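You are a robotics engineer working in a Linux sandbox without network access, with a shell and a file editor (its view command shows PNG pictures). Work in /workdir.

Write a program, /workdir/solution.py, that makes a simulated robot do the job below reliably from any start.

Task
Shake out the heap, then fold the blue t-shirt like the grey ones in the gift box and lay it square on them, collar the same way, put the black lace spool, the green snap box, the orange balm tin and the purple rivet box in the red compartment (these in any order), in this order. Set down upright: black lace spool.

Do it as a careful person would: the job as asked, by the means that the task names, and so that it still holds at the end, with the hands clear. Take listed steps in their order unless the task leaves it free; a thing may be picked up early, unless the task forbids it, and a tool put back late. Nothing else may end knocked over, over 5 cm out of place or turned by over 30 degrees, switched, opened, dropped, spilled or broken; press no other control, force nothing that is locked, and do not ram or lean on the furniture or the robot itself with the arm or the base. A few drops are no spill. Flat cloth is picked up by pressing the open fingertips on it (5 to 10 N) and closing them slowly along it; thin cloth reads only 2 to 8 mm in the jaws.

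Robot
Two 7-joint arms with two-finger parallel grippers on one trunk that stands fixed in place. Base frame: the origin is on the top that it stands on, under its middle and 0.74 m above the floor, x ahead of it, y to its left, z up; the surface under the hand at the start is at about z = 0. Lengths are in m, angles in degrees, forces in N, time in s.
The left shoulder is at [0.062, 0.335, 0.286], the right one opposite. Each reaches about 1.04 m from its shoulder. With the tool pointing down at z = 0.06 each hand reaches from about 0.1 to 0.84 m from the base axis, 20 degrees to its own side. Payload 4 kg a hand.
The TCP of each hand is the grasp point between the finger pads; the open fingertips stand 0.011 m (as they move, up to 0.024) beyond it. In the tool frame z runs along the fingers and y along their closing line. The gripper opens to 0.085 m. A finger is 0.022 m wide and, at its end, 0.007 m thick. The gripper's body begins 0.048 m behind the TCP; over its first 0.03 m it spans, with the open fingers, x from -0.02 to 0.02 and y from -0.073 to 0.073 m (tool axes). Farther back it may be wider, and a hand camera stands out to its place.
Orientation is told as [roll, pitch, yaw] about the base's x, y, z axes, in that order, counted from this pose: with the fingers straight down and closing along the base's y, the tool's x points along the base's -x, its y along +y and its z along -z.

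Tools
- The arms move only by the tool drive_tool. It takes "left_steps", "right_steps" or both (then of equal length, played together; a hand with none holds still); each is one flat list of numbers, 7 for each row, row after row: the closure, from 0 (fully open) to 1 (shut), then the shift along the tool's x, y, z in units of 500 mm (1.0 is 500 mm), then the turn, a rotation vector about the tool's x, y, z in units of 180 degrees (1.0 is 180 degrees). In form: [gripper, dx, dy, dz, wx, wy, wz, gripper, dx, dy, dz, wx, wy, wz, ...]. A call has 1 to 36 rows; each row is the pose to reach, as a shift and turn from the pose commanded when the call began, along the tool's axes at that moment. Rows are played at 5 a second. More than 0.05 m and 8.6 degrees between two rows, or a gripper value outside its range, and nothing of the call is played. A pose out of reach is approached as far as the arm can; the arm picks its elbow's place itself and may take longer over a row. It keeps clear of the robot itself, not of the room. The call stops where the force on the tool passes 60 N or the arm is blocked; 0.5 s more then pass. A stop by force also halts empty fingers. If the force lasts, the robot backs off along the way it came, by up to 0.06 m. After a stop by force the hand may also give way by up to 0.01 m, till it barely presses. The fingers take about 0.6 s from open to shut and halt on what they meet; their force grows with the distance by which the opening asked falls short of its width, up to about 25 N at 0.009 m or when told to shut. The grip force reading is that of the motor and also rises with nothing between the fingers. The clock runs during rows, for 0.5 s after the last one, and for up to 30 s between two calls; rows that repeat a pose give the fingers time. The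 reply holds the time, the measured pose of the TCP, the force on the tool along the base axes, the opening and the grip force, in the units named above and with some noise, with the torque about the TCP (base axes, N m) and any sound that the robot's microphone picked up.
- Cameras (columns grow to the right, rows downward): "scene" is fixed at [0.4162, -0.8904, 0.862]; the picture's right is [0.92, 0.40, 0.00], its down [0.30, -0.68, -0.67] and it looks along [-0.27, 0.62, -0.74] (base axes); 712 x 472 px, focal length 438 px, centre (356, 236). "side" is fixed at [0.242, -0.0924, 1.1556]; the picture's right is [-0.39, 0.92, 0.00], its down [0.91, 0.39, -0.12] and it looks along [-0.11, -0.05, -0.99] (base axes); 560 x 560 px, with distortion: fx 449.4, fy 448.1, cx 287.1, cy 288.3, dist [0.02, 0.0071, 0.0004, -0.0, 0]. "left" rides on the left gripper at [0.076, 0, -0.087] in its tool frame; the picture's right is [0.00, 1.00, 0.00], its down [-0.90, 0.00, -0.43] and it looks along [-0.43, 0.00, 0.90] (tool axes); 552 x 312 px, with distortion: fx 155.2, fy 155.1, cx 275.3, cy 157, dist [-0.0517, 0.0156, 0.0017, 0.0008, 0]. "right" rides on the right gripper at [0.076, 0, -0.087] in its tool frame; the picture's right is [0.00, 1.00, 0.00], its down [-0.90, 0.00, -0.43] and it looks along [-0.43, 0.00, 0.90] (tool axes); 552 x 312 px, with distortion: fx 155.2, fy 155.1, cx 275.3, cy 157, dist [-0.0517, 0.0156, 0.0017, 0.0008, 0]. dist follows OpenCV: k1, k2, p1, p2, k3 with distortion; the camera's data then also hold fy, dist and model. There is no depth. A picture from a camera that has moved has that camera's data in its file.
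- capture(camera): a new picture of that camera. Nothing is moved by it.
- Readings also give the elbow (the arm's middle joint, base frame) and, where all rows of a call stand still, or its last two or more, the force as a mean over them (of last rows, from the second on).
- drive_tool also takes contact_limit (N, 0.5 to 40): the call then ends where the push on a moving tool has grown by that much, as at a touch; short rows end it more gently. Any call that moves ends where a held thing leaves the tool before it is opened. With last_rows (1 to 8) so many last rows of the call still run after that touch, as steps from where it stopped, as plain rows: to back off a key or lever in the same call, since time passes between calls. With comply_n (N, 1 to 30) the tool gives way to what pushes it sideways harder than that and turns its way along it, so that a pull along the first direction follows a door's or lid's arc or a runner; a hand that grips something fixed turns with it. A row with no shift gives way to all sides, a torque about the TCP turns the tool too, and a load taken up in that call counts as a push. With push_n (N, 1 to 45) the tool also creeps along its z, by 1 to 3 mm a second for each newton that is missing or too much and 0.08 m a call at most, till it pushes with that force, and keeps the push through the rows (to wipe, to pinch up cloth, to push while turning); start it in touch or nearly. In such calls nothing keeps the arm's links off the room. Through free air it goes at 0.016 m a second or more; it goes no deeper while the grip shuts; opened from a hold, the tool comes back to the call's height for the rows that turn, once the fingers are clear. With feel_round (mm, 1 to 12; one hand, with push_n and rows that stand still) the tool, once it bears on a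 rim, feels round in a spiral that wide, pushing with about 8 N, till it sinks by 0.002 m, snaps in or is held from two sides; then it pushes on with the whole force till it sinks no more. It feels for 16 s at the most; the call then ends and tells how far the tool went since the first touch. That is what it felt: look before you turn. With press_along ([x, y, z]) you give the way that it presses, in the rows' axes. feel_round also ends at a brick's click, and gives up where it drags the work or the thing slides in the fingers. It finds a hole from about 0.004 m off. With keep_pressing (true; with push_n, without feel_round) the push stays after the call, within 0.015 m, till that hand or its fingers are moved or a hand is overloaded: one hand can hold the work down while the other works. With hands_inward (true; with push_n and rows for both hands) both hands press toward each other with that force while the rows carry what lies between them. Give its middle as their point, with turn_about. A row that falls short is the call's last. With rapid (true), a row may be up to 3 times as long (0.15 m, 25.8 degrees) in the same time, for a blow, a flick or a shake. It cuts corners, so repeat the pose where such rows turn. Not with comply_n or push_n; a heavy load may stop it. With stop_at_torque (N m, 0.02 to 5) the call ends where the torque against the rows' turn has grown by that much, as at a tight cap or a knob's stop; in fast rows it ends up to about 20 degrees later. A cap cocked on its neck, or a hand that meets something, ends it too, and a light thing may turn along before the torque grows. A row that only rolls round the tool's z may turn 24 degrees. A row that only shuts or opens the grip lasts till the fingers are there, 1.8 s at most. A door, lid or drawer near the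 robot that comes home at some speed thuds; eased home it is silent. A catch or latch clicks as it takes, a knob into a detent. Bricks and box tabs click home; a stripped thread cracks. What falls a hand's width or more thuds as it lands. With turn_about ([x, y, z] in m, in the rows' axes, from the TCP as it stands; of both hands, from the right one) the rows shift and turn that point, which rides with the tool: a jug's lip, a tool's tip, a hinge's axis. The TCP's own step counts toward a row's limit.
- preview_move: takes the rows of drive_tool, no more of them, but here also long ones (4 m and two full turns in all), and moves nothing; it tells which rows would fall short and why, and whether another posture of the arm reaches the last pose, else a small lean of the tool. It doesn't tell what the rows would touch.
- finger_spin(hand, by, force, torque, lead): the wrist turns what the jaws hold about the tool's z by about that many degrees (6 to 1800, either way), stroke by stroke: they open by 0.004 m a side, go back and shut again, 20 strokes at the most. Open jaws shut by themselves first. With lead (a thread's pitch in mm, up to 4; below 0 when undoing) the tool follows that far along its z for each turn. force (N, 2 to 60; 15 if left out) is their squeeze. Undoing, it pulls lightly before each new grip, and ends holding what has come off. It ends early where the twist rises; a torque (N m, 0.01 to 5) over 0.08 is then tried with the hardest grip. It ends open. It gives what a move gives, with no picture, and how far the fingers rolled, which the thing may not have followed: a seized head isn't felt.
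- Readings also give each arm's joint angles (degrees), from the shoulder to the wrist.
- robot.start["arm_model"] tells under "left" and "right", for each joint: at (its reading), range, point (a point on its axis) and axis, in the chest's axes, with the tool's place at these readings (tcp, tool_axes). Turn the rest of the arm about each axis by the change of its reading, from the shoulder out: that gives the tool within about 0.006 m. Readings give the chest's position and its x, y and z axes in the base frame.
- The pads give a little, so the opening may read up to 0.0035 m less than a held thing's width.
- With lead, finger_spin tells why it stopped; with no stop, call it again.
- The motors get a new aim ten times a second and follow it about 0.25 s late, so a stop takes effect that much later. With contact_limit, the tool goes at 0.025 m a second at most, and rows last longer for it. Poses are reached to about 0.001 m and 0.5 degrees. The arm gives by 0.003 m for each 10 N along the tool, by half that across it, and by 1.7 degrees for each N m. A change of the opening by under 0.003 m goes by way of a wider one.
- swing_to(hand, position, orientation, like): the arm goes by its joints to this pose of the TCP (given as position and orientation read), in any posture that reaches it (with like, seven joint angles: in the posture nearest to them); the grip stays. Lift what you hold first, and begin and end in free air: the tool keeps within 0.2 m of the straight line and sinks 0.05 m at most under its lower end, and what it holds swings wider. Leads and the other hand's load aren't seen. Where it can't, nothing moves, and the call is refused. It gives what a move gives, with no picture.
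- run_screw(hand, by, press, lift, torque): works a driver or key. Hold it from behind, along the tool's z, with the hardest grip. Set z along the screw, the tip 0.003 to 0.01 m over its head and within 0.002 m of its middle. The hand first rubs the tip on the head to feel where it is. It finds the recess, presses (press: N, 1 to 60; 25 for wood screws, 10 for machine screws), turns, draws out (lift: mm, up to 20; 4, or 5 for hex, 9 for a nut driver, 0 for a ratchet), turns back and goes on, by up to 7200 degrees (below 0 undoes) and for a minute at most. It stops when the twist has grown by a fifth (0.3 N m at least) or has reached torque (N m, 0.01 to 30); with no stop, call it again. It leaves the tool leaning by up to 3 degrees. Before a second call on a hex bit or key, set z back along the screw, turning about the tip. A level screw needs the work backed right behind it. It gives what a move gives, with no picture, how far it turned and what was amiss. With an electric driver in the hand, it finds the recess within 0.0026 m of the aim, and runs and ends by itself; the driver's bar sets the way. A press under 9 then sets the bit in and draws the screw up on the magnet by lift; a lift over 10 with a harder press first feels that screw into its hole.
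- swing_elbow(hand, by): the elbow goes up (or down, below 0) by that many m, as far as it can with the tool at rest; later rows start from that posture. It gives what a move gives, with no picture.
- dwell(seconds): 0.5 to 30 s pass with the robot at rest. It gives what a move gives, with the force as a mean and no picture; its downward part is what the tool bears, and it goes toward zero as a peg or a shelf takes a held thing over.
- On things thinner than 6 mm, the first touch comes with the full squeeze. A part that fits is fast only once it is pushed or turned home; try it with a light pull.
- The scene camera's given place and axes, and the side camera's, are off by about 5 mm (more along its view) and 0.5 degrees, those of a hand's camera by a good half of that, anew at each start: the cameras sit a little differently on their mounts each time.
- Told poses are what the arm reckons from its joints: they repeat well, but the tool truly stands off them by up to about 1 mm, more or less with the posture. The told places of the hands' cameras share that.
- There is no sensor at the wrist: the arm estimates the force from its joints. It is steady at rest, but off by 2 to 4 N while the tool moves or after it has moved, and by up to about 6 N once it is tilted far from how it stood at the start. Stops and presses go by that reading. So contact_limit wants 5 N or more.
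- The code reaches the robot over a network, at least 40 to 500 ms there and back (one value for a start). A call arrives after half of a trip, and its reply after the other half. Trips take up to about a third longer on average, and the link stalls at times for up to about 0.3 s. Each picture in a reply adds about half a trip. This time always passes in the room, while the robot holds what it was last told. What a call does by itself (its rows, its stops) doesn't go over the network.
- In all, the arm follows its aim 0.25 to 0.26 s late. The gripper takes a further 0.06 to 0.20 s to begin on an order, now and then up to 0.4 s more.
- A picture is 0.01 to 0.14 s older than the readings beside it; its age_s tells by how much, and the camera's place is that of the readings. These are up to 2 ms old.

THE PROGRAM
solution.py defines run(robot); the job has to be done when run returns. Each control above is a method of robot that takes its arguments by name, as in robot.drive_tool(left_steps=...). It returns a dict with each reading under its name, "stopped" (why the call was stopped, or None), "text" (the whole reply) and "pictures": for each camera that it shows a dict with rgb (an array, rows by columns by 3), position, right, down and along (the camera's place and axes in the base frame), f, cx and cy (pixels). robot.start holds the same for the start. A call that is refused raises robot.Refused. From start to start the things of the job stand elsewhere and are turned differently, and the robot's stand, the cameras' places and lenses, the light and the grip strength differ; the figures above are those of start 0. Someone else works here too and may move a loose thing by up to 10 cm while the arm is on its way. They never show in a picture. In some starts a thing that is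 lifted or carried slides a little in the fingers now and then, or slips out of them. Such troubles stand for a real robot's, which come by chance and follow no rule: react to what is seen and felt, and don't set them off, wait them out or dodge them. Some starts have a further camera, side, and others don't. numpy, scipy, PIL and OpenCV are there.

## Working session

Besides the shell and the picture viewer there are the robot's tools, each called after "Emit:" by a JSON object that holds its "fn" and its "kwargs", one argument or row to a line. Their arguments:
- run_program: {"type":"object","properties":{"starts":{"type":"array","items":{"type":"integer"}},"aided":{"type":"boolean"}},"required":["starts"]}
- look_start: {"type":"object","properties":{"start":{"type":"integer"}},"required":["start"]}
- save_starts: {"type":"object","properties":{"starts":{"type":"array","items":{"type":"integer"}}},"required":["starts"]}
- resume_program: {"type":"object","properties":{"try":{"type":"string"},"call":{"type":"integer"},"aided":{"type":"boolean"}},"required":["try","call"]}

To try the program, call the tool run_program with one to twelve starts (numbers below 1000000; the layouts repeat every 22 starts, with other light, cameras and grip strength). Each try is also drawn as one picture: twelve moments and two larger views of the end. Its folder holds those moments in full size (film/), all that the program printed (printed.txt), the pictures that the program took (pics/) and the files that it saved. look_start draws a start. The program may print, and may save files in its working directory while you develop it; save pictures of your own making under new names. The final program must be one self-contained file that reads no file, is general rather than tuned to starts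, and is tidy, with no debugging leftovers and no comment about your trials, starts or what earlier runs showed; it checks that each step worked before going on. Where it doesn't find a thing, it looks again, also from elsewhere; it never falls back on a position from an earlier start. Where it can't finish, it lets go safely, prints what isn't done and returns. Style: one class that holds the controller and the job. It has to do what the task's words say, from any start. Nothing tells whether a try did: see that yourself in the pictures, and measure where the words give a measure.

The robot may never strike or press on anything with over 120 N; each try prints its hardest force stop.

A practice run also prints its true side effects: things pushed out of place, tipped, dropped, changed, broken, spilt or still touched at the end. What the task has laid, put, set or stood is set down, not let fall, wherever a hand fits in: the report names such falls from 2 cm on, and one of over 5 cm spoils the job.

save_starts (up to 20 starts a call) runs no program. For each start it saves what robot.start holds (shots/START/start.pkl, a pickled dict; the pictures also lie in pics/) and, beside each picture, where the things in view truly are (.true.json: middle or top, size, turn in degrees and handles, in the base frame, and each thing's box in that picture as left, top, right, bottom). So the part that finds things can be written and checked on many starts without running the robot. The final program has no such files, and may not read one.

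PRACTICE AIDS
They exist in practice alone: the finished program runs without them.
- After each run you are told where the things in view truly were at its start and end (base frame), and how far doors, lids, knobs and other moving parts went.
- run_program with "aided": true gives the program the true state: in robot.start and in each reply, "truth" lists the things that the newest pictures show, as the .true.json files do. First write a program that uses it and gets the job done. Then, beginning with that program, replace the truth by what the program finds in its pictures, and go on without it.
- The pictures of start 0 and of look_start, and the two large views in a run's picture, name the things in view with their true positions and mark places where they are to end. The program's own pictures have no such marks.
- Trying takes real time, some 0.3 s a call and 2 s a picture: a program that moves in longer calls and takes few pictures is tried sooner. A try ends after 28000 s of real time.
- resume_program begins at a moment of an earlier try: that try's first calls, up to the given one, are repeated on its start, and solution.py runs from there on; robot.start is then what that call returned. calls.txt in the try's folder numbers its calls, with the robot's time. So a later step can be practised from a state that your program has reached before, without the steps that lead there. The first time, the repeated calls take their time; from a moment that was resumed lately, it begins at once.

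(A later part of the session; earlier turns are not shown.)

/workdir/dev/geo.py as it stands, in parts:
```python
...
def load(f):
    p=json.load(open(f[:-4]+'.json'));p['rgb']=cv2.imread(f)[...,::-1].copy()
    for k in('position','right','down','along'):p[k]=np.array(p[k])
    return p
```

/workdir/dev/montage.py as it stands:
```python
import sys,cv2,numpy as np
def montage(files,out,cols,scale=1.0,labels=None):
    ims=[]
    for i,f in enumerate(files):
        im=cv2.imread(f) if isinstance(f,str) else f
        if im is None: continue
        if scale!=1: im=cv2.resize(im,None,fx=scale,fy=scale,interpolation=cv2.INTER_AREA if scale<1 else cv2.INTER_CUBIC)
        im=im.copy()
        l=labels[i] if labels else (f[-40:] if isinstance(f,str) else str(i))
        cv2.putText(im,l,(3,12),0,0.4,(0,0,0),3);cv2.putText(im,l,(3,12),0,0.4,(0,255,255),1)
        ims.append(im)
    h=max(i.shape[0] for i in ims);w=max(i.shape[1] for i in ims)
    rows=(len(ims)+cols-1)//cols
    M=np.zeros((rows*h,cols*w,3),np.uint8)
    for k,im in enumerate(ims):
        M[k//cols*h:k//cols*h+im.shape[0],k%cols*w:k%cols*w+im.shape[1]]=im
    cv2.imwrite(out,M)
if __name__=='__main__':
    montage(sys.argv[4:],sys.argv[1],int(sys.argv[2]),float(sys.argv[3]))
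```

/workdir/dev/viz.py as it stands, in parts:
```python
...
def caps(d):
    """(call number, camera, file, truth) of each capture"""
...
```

```bash
cd /workdir/dev; cat sheet.py viz.py stops.py fake.py ed.py; for s in 2 6 12; do grep -A12 ERROR ../runs/007_start$s/log.txt | tail -8 | cut -c1-200; done
```

```text
import sys,glob,cv2,re,numpy as np
from montage import montage
# usage: sheet.py run pattern cols scale x0 x1 y0 y1 [starts]
run,pat,cols,scale=sys.argv[1],sys.argv[2],int(sys.argv[3]),float(sys.argv[4]);x0,x1,y0,y1=map(float,sys.argv[5:9])
only=sys.argv[9].split(',') if len(sys.argv)>9 else None
L=[];N=[]
for d in sorted(glob.glob(f'../runs/{run}_*'),key=lambda d:int(re.search(r'start(\d+)',d).group(1))):
    s=re.search(r'start(\d+)',d).group(1)
    if only and s not in only: continue
    for f in sorted(glob.glob(d+'/v*.jpg')):
        if not re.search(pat,f.split('/')[-1]): continue
        im=cv2.imread(f);L.append(im[int((0.72-x1)*1000):int((0.72-x0)*1000),int((0.42-y1)*1000):int((0.42-y0)*1000)]);N.append(s+' '+f.split('/')[-1][1:-4])
montage(L,'m1.png',cols,scale,N);print(len(L))
import core as C, numpy as np, cv2, re, glob
from geo import load
from montage import montage
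def draw(view,mask=None,points=(),lines=(),crop=(0.1,0.72,-0.5,0.3),truth=()):
    im = cv2.resize(np.clip(view[..., ::-1], 0, 255).astype(np.uint8), None, fx=2, fy=2, interpolation=cv2.INTER_CUBIC)
    px = lambda p: ((np.asarray(p)[..., :2] - C.MAP_ORIGIN) / C.CELL * 2 + 0.5)[..., ::-1].round().astype(np.int32)
    if mask is not None:
        cs, _ = cv2.findContours(cv2.resize(mask.astype(np.uint8), None, fx=2, fy=2, interpolation=cv2.INTER_NEAREST), cv2.RETR_LIST, cv2.CHAIN_APPROX_NONE)
        cv2.drawContours(im, cs, -1, (255, 255, 255), 1)
    for i,l in enumerate(lines): cv2.polylines(im, [px(l)], True, [(0, 255, 0),(0,200,255),(255,0,255)][i%3], 2)
    for i, p in enumerate(points): cv2.circle(im, tuple(int(v) for v in px(p)), 7, [(0, 0, 255), (0, 255, 255), (255, 0, 255), (0, 255, 0)][i % 4], -1)
    for n,p in zip('HHSSN',truth): cv2.putText(im,n,tuple(int(v) for v in px(p)+[-8,8]),0,0.8,(0,0,0),2)
    im=im[::-1,::-1];x0,x1,y0,y1=crop
    return im[int((0.72-x1)*1000):int((0.72-x0)*1000),int((0.42-y1)*1000):int((0.42-y0)*1000)].copy()
def caps(d):
    """(call number, camera, file, truth) of each capture"""
    files=[f for f in sorted(glob.glob(d+'/pics/*.png')) if not f.split('/')[-1].startswith('000')]
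    out=[]
    L=[l for l in open(d+'/log.txt') if re.match(r'#\d+ cap',l)]
    for l,f in zip(L,files[-len(L):]):
        v=[float(x) for x in re.findall(r'-?\d+\.\d+',l)]
        out.append((int(l.split()[0][1:]),l.split()[2],f,np.reshape(v[:15],(-1,3))))
    return out
def runs(r): return sorted(glob.glob(f'../runs/{r}_*'),key=lambda d:int(re.search(r'start(\d+)',d).group(1)))
import sys,re,numpy as np
sys.path.insert(0,'/workdir');import solution as S
from viz import runs
for d in runs(sys.argv[1]):
    for l in open(d+'/log.txt'):
        if 'STOP' in l and 'as much as was asked' not in l:
            h=re.search(r'\((\w+) hand\)',l);h=h.group(1)[0] if h else re.search(r'\| (\w) ',l).group(1)
            m=re.search(r'\| %s \[(.*?)\] \[(.*?)\]'%h,l);p=np.array((m.group(1)+' '+m.group(2)).split(),float)
            R=S.tool_axes(p);w=p[:3]-0.31*R[:,2]
            if len(sys.argv)>2 and p[2]>0.5: print(w.round(3).tolist(),end=' ');continue
            print('\n',d.split('_')[-1],l.split()[0],h,p.round(3).tolist(),'wrist',w.round(2),'cam',(p[:3]+R@[0.1,0,-0.09]).round(2),'body %.3f'%(p[0]-0.05*R[0,2]+0.06*abs(R[0,1])),l.split('STOP')[1][12:90],end='')
"""A stand-in robot without physics, to catch plain errors and unreachable poses before a real try."""
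import sys,pickle,numpy as np,math
sys.path.insert(0,'/workdir')
import solution as S
from scipy.spatial.transform import Rotation as Rot
from geo import load
class Fake:
    class Refused(Exception): pass
    def __init__(s,pics=()):
        s.start=pickle.load(open('/workdir/shots/0/start.pkl','rb'));s.r=dict(s.start);s.r['text']='';s.pics=list(pics);s.j=S.Job(s);s.worst=[];s.w=0.004
    def R(s,h): return Rot.from_euler('xyz',s.r[h+'_orientation'],degrees=True).as_matrix()*[-1,1,-1]
    def drive_tool(s,**a):
        st={h:(np.array(s.r[h+'_position']),s.R(h),np.reshape(a[h+'_steps'],(-1,7))) for h in S.HANDS if h+'_steps' in a}
        n={len(v[2]) for v in st.values()};assert len(n)==1;n=n.pop();assert 1<=n<=36
        k=3 if a.get('rapid') else 1;warn=set()
        for i in range(n):
            for h,(p,R,rows) in st.items():
                P=p+R@rows[i,1:4]*0.5;RR=R@Rot.from_rotvec(rows[i,4:]*math.pi).as_matrix()
                assert np.linalg.norm(P-s.r[h+'_position'])<=0.05*k+1e-6 and Rot.from_matrix(RR.T@s.R(h)).magnitude()<=math.radians(8.6*k) and 0<=rows[i,0]<=1,(h,i)
                s.r[h+'_position']=P.tolist();s.r[h+'_orientation']=Rot.from_matrix(RR*[-1,1,-1]).as_euler('xyz',degrees=True).tolist()
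                s.r[h+'_gripper_width']=max(s.w,0.085*(1-rows[i,0]))
            s.j.now=s.r;ps={h:s.j.measured(h) for h in S.HANDS};ok=True
            for h in st:
                q=s.j.posture(h,ps[h])
                if q is None: warn.add(h+' out of reach');ok=False;continue
                s.r[h+'_joint angles']=q.tolist()
                if q[3]>145 or abs(q[5])>117 or abs(q[6])>172: warn.add(h+' limit '+('q4' if q[3]>145 else 'q6' if abs(q[5])>117 else 'q7'))
                w=s.j.skeleton(h,ps[h])[2]
                if w[0]>0.645 or w[2]>0.92 or (ps[h][:3]+S.tool_axes(ps[h])@[0.1,0,-0.09])[0]>0.7: warn.add(h+' room')
            if ok and s.j.arm_gap(ps)<0.025: warn.add('gap')
        s.r['time']+=n/5+0.8
        if warn: print('WARN t=%.1f'%s.r['time'],warn,{h:ps[h].round(2).tolist() for h in st})
        return dict(s.r)
    def swing_to(s,hand,position,orientation,like=None):
        s.r[hand+'_position']=position;s.r[hand+'_orientation']=orientation;return dict(s.r)
    def dwell(s,seconds): return dict(s.r)
    def capture(s,camera):
        p=s.start['pictures'][camera]
        if camera in S.HANDS and s.pics:
            p=load(s.pics.pop(0))
        return {**s.r,'pictures':{camera:p}}
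class Ed:
    def __init__(s,f): s.f=f;s.s=open(f).read()
    def rep(s,a,b,n=1):
        assert s.s.count(a)==n,(s.s.count(a),a);s.s=s.s.replace(a,b);return s
    def cut(s,a,b,new=''):
        assert s.s.count(a)==1,(s.s.count(a),a);i=s.s.index(a);j=s.s.index(b,i) if b else len(s.s);s.s=s.s[:i]+new+s.s[j:];return s
    def save(s): open(s.f,'w').write(s.s)
    self.spread_by_ends(mask, bearing((0.4, 0.05) - MAP_XY[mask].mean(0)), 2 if openness < 0.35 else 1)
    ~~~~~~~~~~~~~~~~~~~^^^^^^^^^^^^^^^^^^^^^^^^^^^^^^^^^^^^^^^^^^^^^^^^^^^^^^^^^^^^^^^^^^^^^^^^^^^^^^^^
  File "solution.py", line 697, in spread_by_ends
    spot, closing = self.trail(spot, closing), 0.0
                    ~~~~~~~~~~^^^^^^^^^^^^^^^
  File "solution.py", line 643, in trail
    self.move({"right": [raised(self.aim["right"], 0.06),
    ~~~~~~~~~^^^^^^^^^^^^^^^^^^^^^^^^^^^^^^^^^^^^^^^^^^^^
    self.spread_by_ends(mask, bearing((0.4, 0.05) - MAP_XY[mask].mean(0)), 2 if openness < 0.35 else 1)
    ~~~~~~~~~~~~~~~~~~~^^^^^^^^^^^^^^^^^^^^^^^^^^^^^^^^^^^^^^^^^^^^^^^^^^^^^^^^^^^^^^^^^^^^^^^^^^^^^^^^
  File "solution.py", line 697, in spread_by_ends
    spot, closing = self.trail(spot, closing), 0.0
                    ~~~~~~~~~~^^^^^^^^^^^^^^^
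  File "solution.py", line 643, in trail
    self.move({"right": [raised(self.aim["right"], 0.06),
    ~~~~~~~~~^^^^^^^^^^^^^^^^^^^^^^^^^^^^^^^^^^^^^^^^^^^^
    self.spread_by_ends(mask, bearing((0.4, 0.05) - MAP_XY[mask].mean(0)), 2 if openness < 0.35 else 1)
    ~~~~~~~~~~~~~~~~~~~^^^^^^^^^^^^^^^^^^^^^^^^^^^^^^^^^^^^^^^^^^^^^^^^^^^^^^^^^^^^^^^^^^^^^^^^^^^^^^^^
  File "solution.py", line 697, in spread_by_ends
    spot, closing = self.trail(spot, closing), 0.0
                    ~~~~~~~~~~^^^^^^^^^^^^^^^
  File "solution.py", line 643, in trail
    self.move({"right": [raised(self.aim["right"], 0.06),
    ~~~~~~~~~^^^^^^^^^^^^^^^^^^^^^^^^^^^^^^^^^^^^^^^^^^^^
```

```bash
cd /workdir/dev; grep -A40 ERROR ../runs/007_start2/log.txt | grep -v '^#' | sed -n 14,40p | cut -c1-200; grep -B4 ERROR ../runs/007_start2/log.txt | cut -c1-220; for s in 0 1 3 4 5 7 11 14 17; do echo "== $s"; grep -E 'VARIANT|STATE|FOLD|CARRY|NOT THERE' ../runs/007_start$s/log.txt | cut -c1-130; done
```

```text
                         self.reach("right", self.aim["right"][:2], 0.22, self.aim["right"][3]), top]})
                         ^^^^^^^^^^^^^^^^^^^^^^^^^^^^^^^^^^^^^^^^^^^^^^^^^^^^^^^^^^^^^^^^^^^^^^^^^^^^^^
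  File "solution.py", line 524, in move
    return self.play({h: track + track[-1:] * rest for h, track in tracks.items()}, **options)
           ~~~~~~~~~^^^^^^^^^^^^^^^^^^^^^^^^^^^^^^^^^^^^^^^^^^^^^^^^^^^^^^^^^^^^^^^^^^^^^^^^^^
  File "solution.py", line 499, in play
    stopped = self.call("drive_tool", **steps, **options)["stopped"]
              ~~~~~~~~~^^^^^^^^^^^^^^^^^^^^^^^^^^^^^^^^^^
  File "solution.py", line 900, in call
    r = super().call(name, **a)
  File "solution.py", line 391, in call
    reply = getattr(self.robot, name)(**arguments)
    return self._answer()
           ~~~~~~~~~~~~^^
Refused: row 20 steps farther than a row can; nothing moved

TRUTH [('blue t-shirt', [0.52, -0.579, 0.022], None, None), ('black lace spool', [0.055, 0.185, 0.029], -90.0, [0.038, 0.038, 0.05]), ('red compartment', [0.294, -0.616, 0.004], -108.0, [0.246, 0.068]
#19 drive t=53.7/293  | r [0.5893 -0.4547 0.0258] [-90 0 0] F[-0.4 0.7 1.4] w0.0424 g0.3 q[-7 50 12 86 -12 45 -67] 
#20 drive t=61.5/363  | r [0.5905 -0.456 0.0266] [-90 0 0] F[-1.9 -0.6 6.4] w0.004 g7.4 q[-7 50 12 85 -12 46 -67] 
pinched [0.004]
REFUSED drive_tool row 20 steps farther than a row can; nothing moved
ERROR Traceback (most recent call last):
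== 0
VARIANT 30 0.6 0.3
STATE 1 misfit 0.219 open 0.433 up True missing inf [0.632, -0.066, 458.443, -96.274, 0.009]
STATE 2 misfit 0.143 open 0.82 up True missing 0.1 [0.45, -0.1, -10.452, 177.565, 0.205]
STATE 3 misfit 0.065 open 0.919 up False missing 0.02 [0.429, -0.027, -268.96, 358.652, 0.145]
STATE 4 misfit 0.097 open 0.985 up False missing 0.011 [0.428, -0.122, -90.323, 179.926, 1.247]
FOLD 1 True
FOLD -1 True
FOLD half True
CARRY True
== 1
VARIANT 0 0.5 0.3
STATE 1 misfit 0.064 open 0.671 up False missing inf [0.538, -0.107, -140.786, 138.341, 0.069]
STATE 2 misfit 0.077 open 0.992 up False missing 0.007 [0.43, -0.041, 93.046, -11.869, 0.182]
STATE 3 misfit 0.095 open 0.984 up False missing 0.018 [0.432, -0.13, -89.917, 177.631, 1.243]
FOLD 1 True
FOLD -1 True
FOLD half True
CARRY True
== 3
VARIANT 0 0.6 0.3
STATE 1 misfit 0.16 open 0.519 up False missing inf [0.596, -0.158, -133.446, 132.729, 0.033]
STATE 2 misfit 0.085 open 0.905 up False missing 0.013 [0.399, -0.07, 110.101, -17.075, 0.182]
STATE 3 misfit 0.102 open 0.949 up False missing 0.015 [0.44, -0.136, -88.722, 184.796, 1.24]
FOLD 1 True
FOLD -1 True
FOLD half True
CARRY True
== 4
VARIANT 30 0.6 0.5
STATE 1 misfit 0.171 open 0.497 up False missing inf [0.613, -0.15, -128.213, 127.855, 0.023]
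STATE 2 misfit 0.059 open 0.777 up False missing 0.015 [0.425, 0.043, -243.907, 54.068, 0.093]
STATE 3 misfit 0.102 open 0.923 up True missing inf [0.446, -0.101, -14.076, 245.532, 0.187]
STATE 4 misfit 0.156 open 1.044 up False missing 0.017 [0.387, -0.083, -169.223, 179.499, 0.242]
STATE 5 misfit 0.052 open 0.919 up True missing 0.065 [0.439, -0.113, -88.009, 179.224, 0.224]
== 5
VARIANT 30 0.5 0.3
STATE 1 misfit 0.086 open 0.641 up False missing inf [0.56, -0.108, -144.127, 143.146, 0.061]
STATE 2 misfit 0.164 open 0.706 up False missing inf [0.452, -0.086, -160.042, 141.922, 0.105]
STATE 3 misfit 0.099 open 0.974 up False missing 0.01 [0.437, -0.035, 91.442, -9.029, 0.169]
STATE 4 misfit 0.085 open 0.977 up False missing 0.019 [0.436, -0.136, -89.603, 177.3, 1.245]
FOLD 1 True
FOLD -1 True
FOLD half True
CARRY True
== 7
VARIANT 30 0.6 0.3
STATE 1 misfit 0.134 open 0.663 up True missing inf [0.554, -0.148, -144.489, 130.448, 0.082]
STATE 2 misfit 0.107 open 0.879 up True missing 0.059 [0.388, -0.057, -251.211, 57.881, 0.185]
STATE 3 misfit 0.115 open 0.9 up True missing inf [0.477, -0.114, -239.453, 238.166, 0.175]
STATE 4 misfit 0.086 open 0.955 up True missing 0.019 [0.432, -0.027, 90.238, 3.638, 0.164]
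STATE 5 misfit 0.124 open 0.91 up False missing 0.026 [0.425, -0.11, -90.277, 177.793, 1.241]
== 11
VARIANT 30 0.6 0.5
STATE 2 misfit 0.066 open 0.718 up False missing 0.008 [0.572, -0.137, 6.525, -6.079, 0.062]
STATE 3 misfit 0.117 open 1.003 up False missing 0.01 [0.442, -0.132, -88.854, 174.611, 1.24]
FOLD 1 True
FOLD -1 True
FOLD half True
CARRY True
== 14
VARIANT 0 0.5 0.5
STATE 1 misfit 0.083 open 0.706 up True missing inf [0.538, -0.09, -217.653, 217.171, 0.081]
STATE 2 misfit 0.067 open 0.947 up True missing 0.005 [0.422, -0.035, 86.976, 2.308, 0.157]
STATE 3 misfit 0.125 open 0.956 up False missing 0.01 [0.433, -0.125, -88.117, 171.413, 1.248]
FOLD 1 True
FOLD -1 True
FOLD half True
CARRY True
== 17
VARIANT 30 0.5 0.3
STATE 1 misfit 0.097 open 0.545 up False missing inf [0.647, -0.099, 316.175, 42.422, -0.017]
STATE 2 misfit 0.1 open 0.949 up True missing 0.009 [0.438, 0.067, -250.714, 352.381, 0.198]
STATE 3 misfit 0.094 open 1.034 up False missing 0.021 [0.466, -0.085, -13.285, 20.641, 0.205]
STATE 4 misfit 0.078 open 1.027 up False missing 0.018 [0.462, -0.086, -13.681, 21.06, 0.205]
STATE 5 misfit 0.063 open 1.014 up False missing 0.018 [0.454, -0.087, -15.024, 21.918, 0.206]
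```

```bash
cd /workdir/dev; python3 sheet.py 007 'flat|side|half' 4 0.55 0.1 0.72 -0.45 0.2 0,1,3,5,11,14
```

```text
24
```

View /workdir/dev/m1.png

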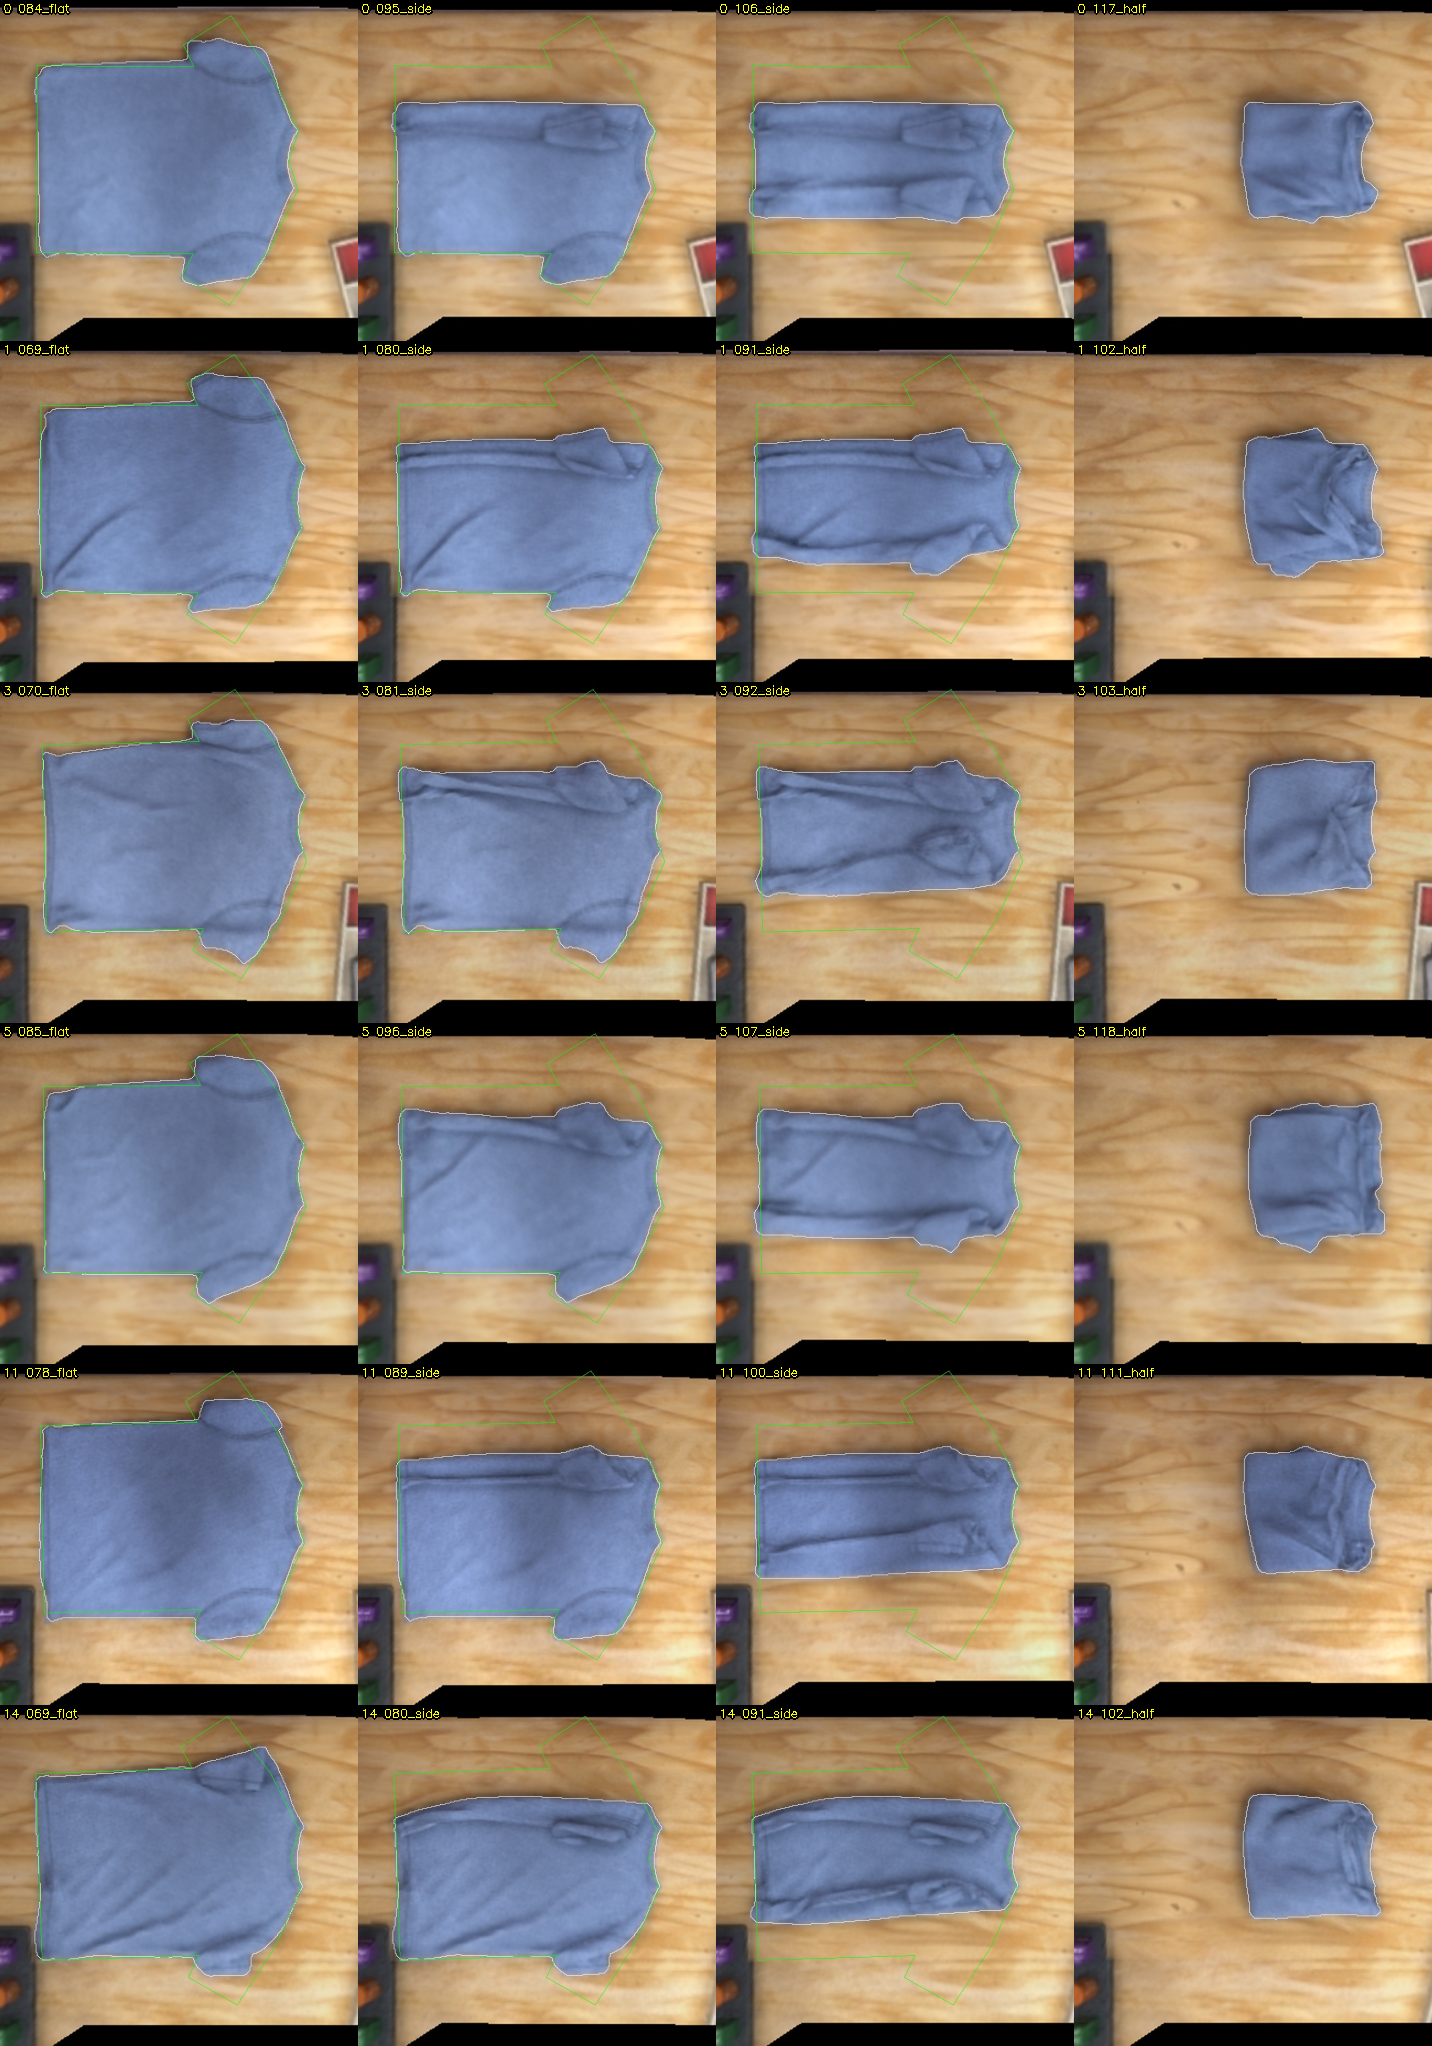

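```bash
cd /workdir/dev; cat > t9.py <<'E'
import sys,cv2,numpy as np
from viz import *
L=[];N=[]
for s in sys.argv[2].split(','):
    d=f'../runs/{sys.argv[1]}_start{s}'
    h=int(glob.glob(d+'/v*_half.jpg')[0].split('/v')[-1][:3]); p=int(glob.glob(d+'/v*_pile.jpg')[0].split('/v')[-1][:3])
    for n,c,f,t in caps(d):
        if h<n<=p+1 and c=='scene':
            L.append(cv2.imread(f)[40:440,150:600]);N.append(f'{s} {n}')
montage(L,'m1.png',6,0.72,N)
E
python3 t9.py 007 0,3,11,14
```

```text
(no output)
```

View /workdir/dev/m1.png

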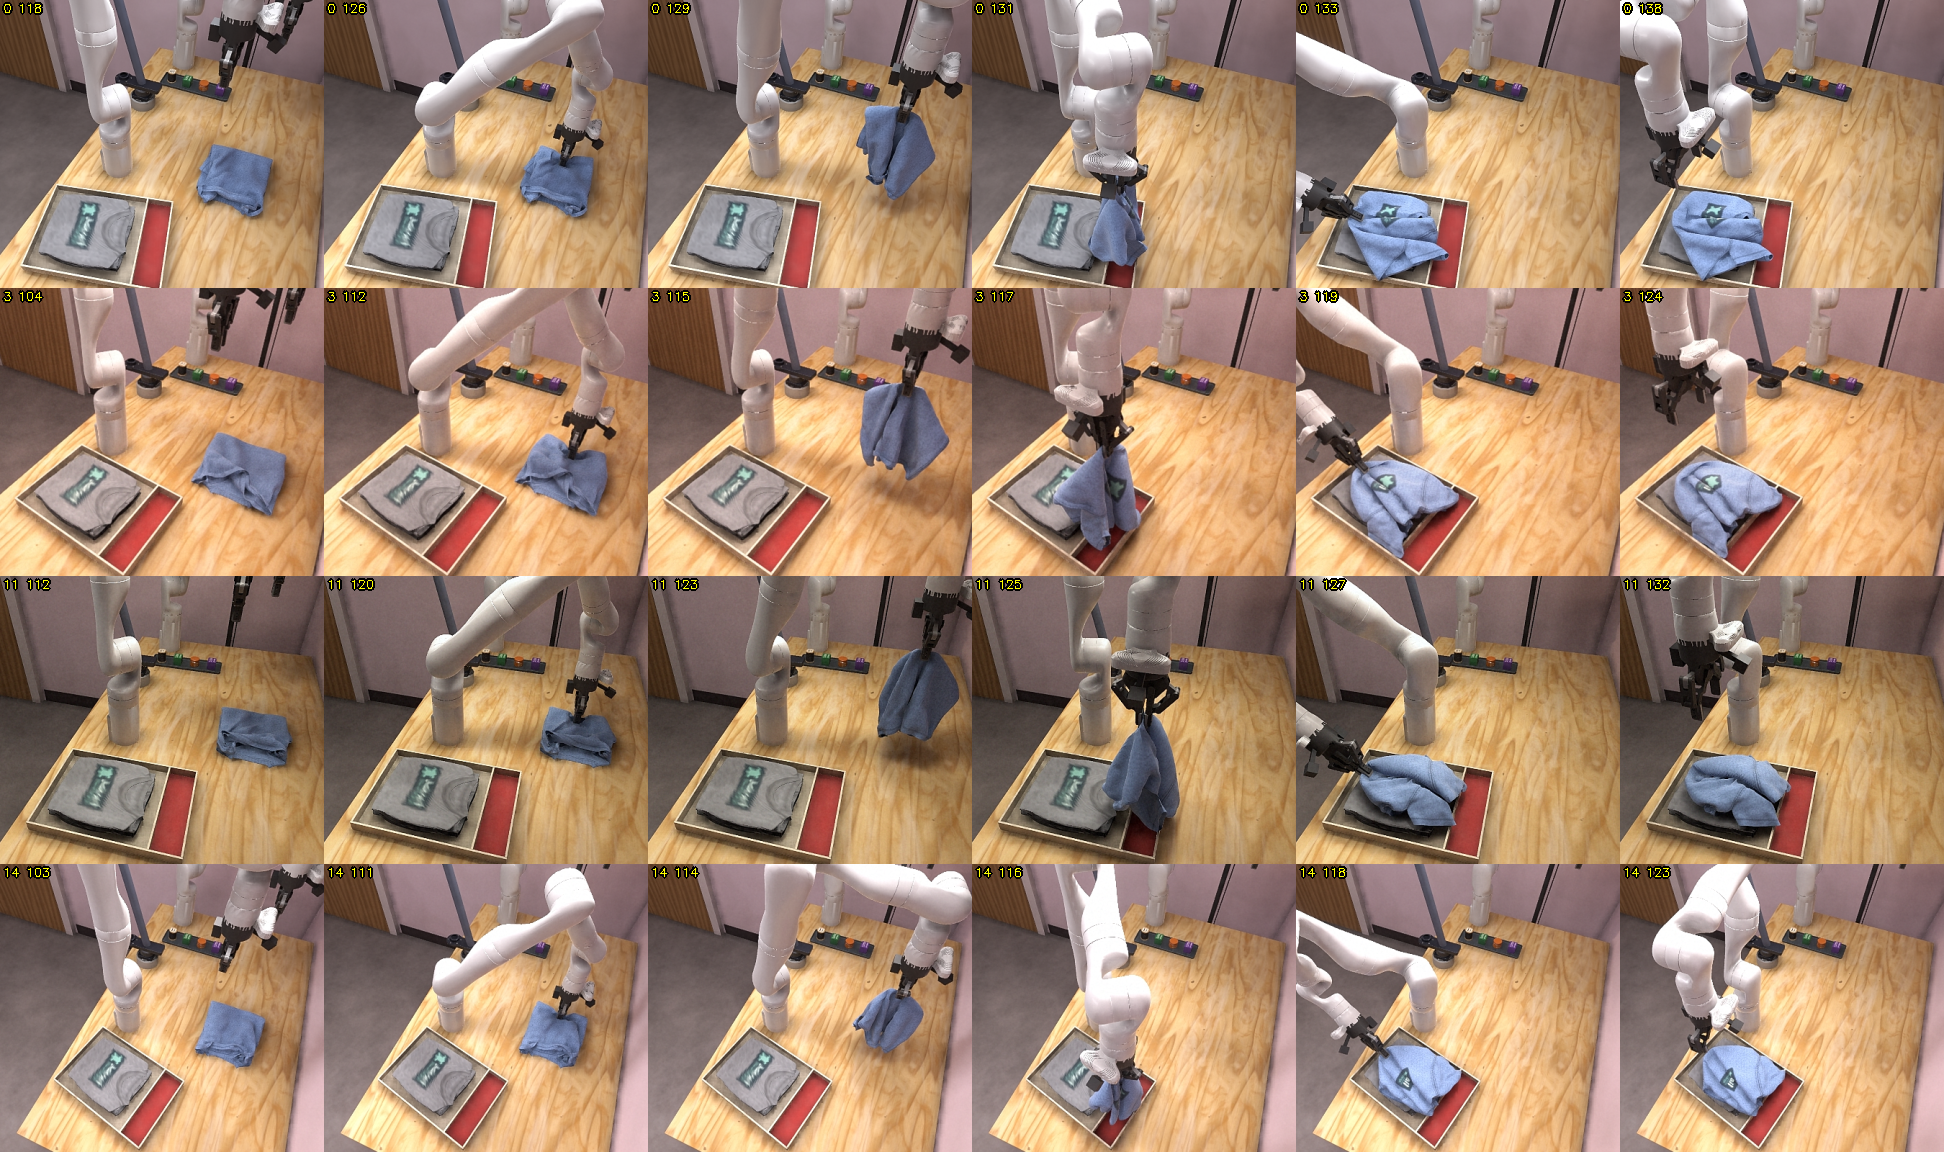

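```bash
cd /workdir/dev; cat > t10.py <<'E'
import sys,cv2,numpy as np
from viz import *
L=[];N=[]
for s in sys.argv[2].split(','):
    d=f'../runs/{sys.argv[1]}_start{s}'
    h=int(glob.glob(d+'/v*_flat.jpg')[0].split('/v')[-1][:3]); p=int(glob.glob(d+'/v*_half.jpg')[0].split('/v')[-1][:3])
    cs=caps(d)
    for i,(n,c,f,t) in enumerate(cs):
        if h<=n<=p and c=='right' and cs[i-1][1]=='left': print(s,n,t.round(3).tolist())
        if h<n<=p and c=='scene':
            L.append(cv2.resize(cv2.imread(f)[130:370,350:590],(480,480),interpolation=cv2.INTER_CUBIC));N.append(f'{s} {n}')
montage(L,'m1.png',3,1,N)
E
python3 t10.py 007 0,1,11; for s in 0 1 3 5 11 14; do grep pinched ../runs/007_start$s/log.txt | cut -c9- | tr '\n' ' '; echo; done; python3 -c "
import json,glob
for t in json.load(open(glob.glob('../shots/0/pics/*scene.true.json')[0])):
    if 'shirt' in t['name'] or 'gift' in t['name']: print(t)
" | cut -c1-500
```

```text
0 84 [[0.256, 0.107, 0.002], [0.583, 0.116, 0.005], [0.594, -0.216, 0.001], [0.244, -0.215, 0.001], [0.428, -0.326, 0.002]]
0 95 [[0.256, 0.107, 0.002], [0.486, 0.122, 0.024], [0.504, -0.239, 0.011], [0.244, -0.215, 0.001], [0.428, -0.326, 0.002]]
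0 106 [[0.355, 0.101, 0.028], [0.486, 0.121, 0.024], [0.504, -0.239, 0.011], [0.323, -0.246, 0.012], [0.429, -0.326, 0.002]]
0 117 [[0.368, -0.338, 0.005], [0.493, -0.343, 0.02], [0.505, -0.238, 0.009], [0.322, -0.246, 0.015], [0.429, -0.325, 0.002]]
1 69 [[0.251, 0.12, 0.007], [0.587, 0.114, 0.011], [0.612, -0.239, 0.001], [0.281, -0.205, 0.001], [0.433, -0.34, 0.002]]
1 80 [[0.251, 0.12, 0.007], [0.5, 0.123, 0.023], [0.537, -0.242, 0.003], [0.281, -0.205, 0.001], [0.433, -0.34, 0.002]]
1 91 [[0.329, 0.133, 0.007], [0.501, 0.123, 0.023], [0.537, -0.242, 0.003], [0.323, -0.212, 0.004], [0.435, -0.341, 0.002]]
1 102 [[0.331, -0.365, 0.01], [0.505, -0.332, 0.028], [0.537, -0.242, 0.002], [0.322, -0.211, 0.003], [0.433, -0.34, 0.002]]
11 78 [[0.253, 0.114, 0.005], [0.6, 0.122, 0.007], [0.603, -0.214, 0.001], [0.248, -0.228, 0.001], [0.446, -0.34, 0.002]]
11 89 [[0.253, 0.114, 0.005], [0.497, 0.126, 0.023], [0.561, -0.23, 0.003], [0.248, -0.228, 0.001], [0.448, -0.34, 0.002]]
11 100 [[0.384, 0.129, 0.015], [0.497, 0.126, 0.023], [0.56, -0.23, 0.003], [0.385, -0.256, 0.017], [0.448, -0.34, 0.002]]
11 111 [[0.388, -0.321, 0.03], [0.52, -0.319, 0.031], [0.561, -0.229, 0.002], [0.388, -0.259, 0.01], [0.447, -0.339, 0.002]]
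[0.0072] [0.0045] [0.0051] [0.0045, 0.0019] [0.0045, 0.0045] [0.0045, 0.0045] [0.0048, 0.0045] [0.0061, 0.0032] [0.0064, 0.0064] [0.0056] 
[0.0047] [0.004] [0.004] [0.004, 0.0037] [0.0037, 0.0037] [0.0047, 0.004] [0.0071, 0.004] [0.0065, 0.0065] [0.0068] 
[0.0072] [0.0048] [0.0048] [0.0041, 0.0029] [0.0036, 0.0029] [0.0048, 0.0036] [0.0029, 0.0029] [0.0031, 0.0041] [0.0067] 
[0.0043] [0.0043] [0.0041] [0.0084, 0.0036] [0.0036, 0.0036] [0.0029, 0.0031] [0.0055, 0.0036] [0.0041, 0.0031] [0.0077, 0.0053] [0.0067] 
[0.0048] [0.004] [0.004] [0.0032] [0.0036] [0.004, 0.0044] [0.0036, 0.0021] [0.0036, 0.0023] [0.0063, 0.0061] [0.0044] 
[0.0076] [0.0039] [0.0039] [0.0032, 0.0037] [0.0039, 0.0039] [0.0044, 0.0039] [0.0055, 0.0021] [0.0064, 0.0037] [0.0039] Traceback (most recent call last):
  File "<string>", line 4, in <module>
    if 'shirt' in t['name'] or 'gift' in t['name']: print(t)
                  ~^^^^^^^^
TypeError: string indices must be integers, not 'str'
```

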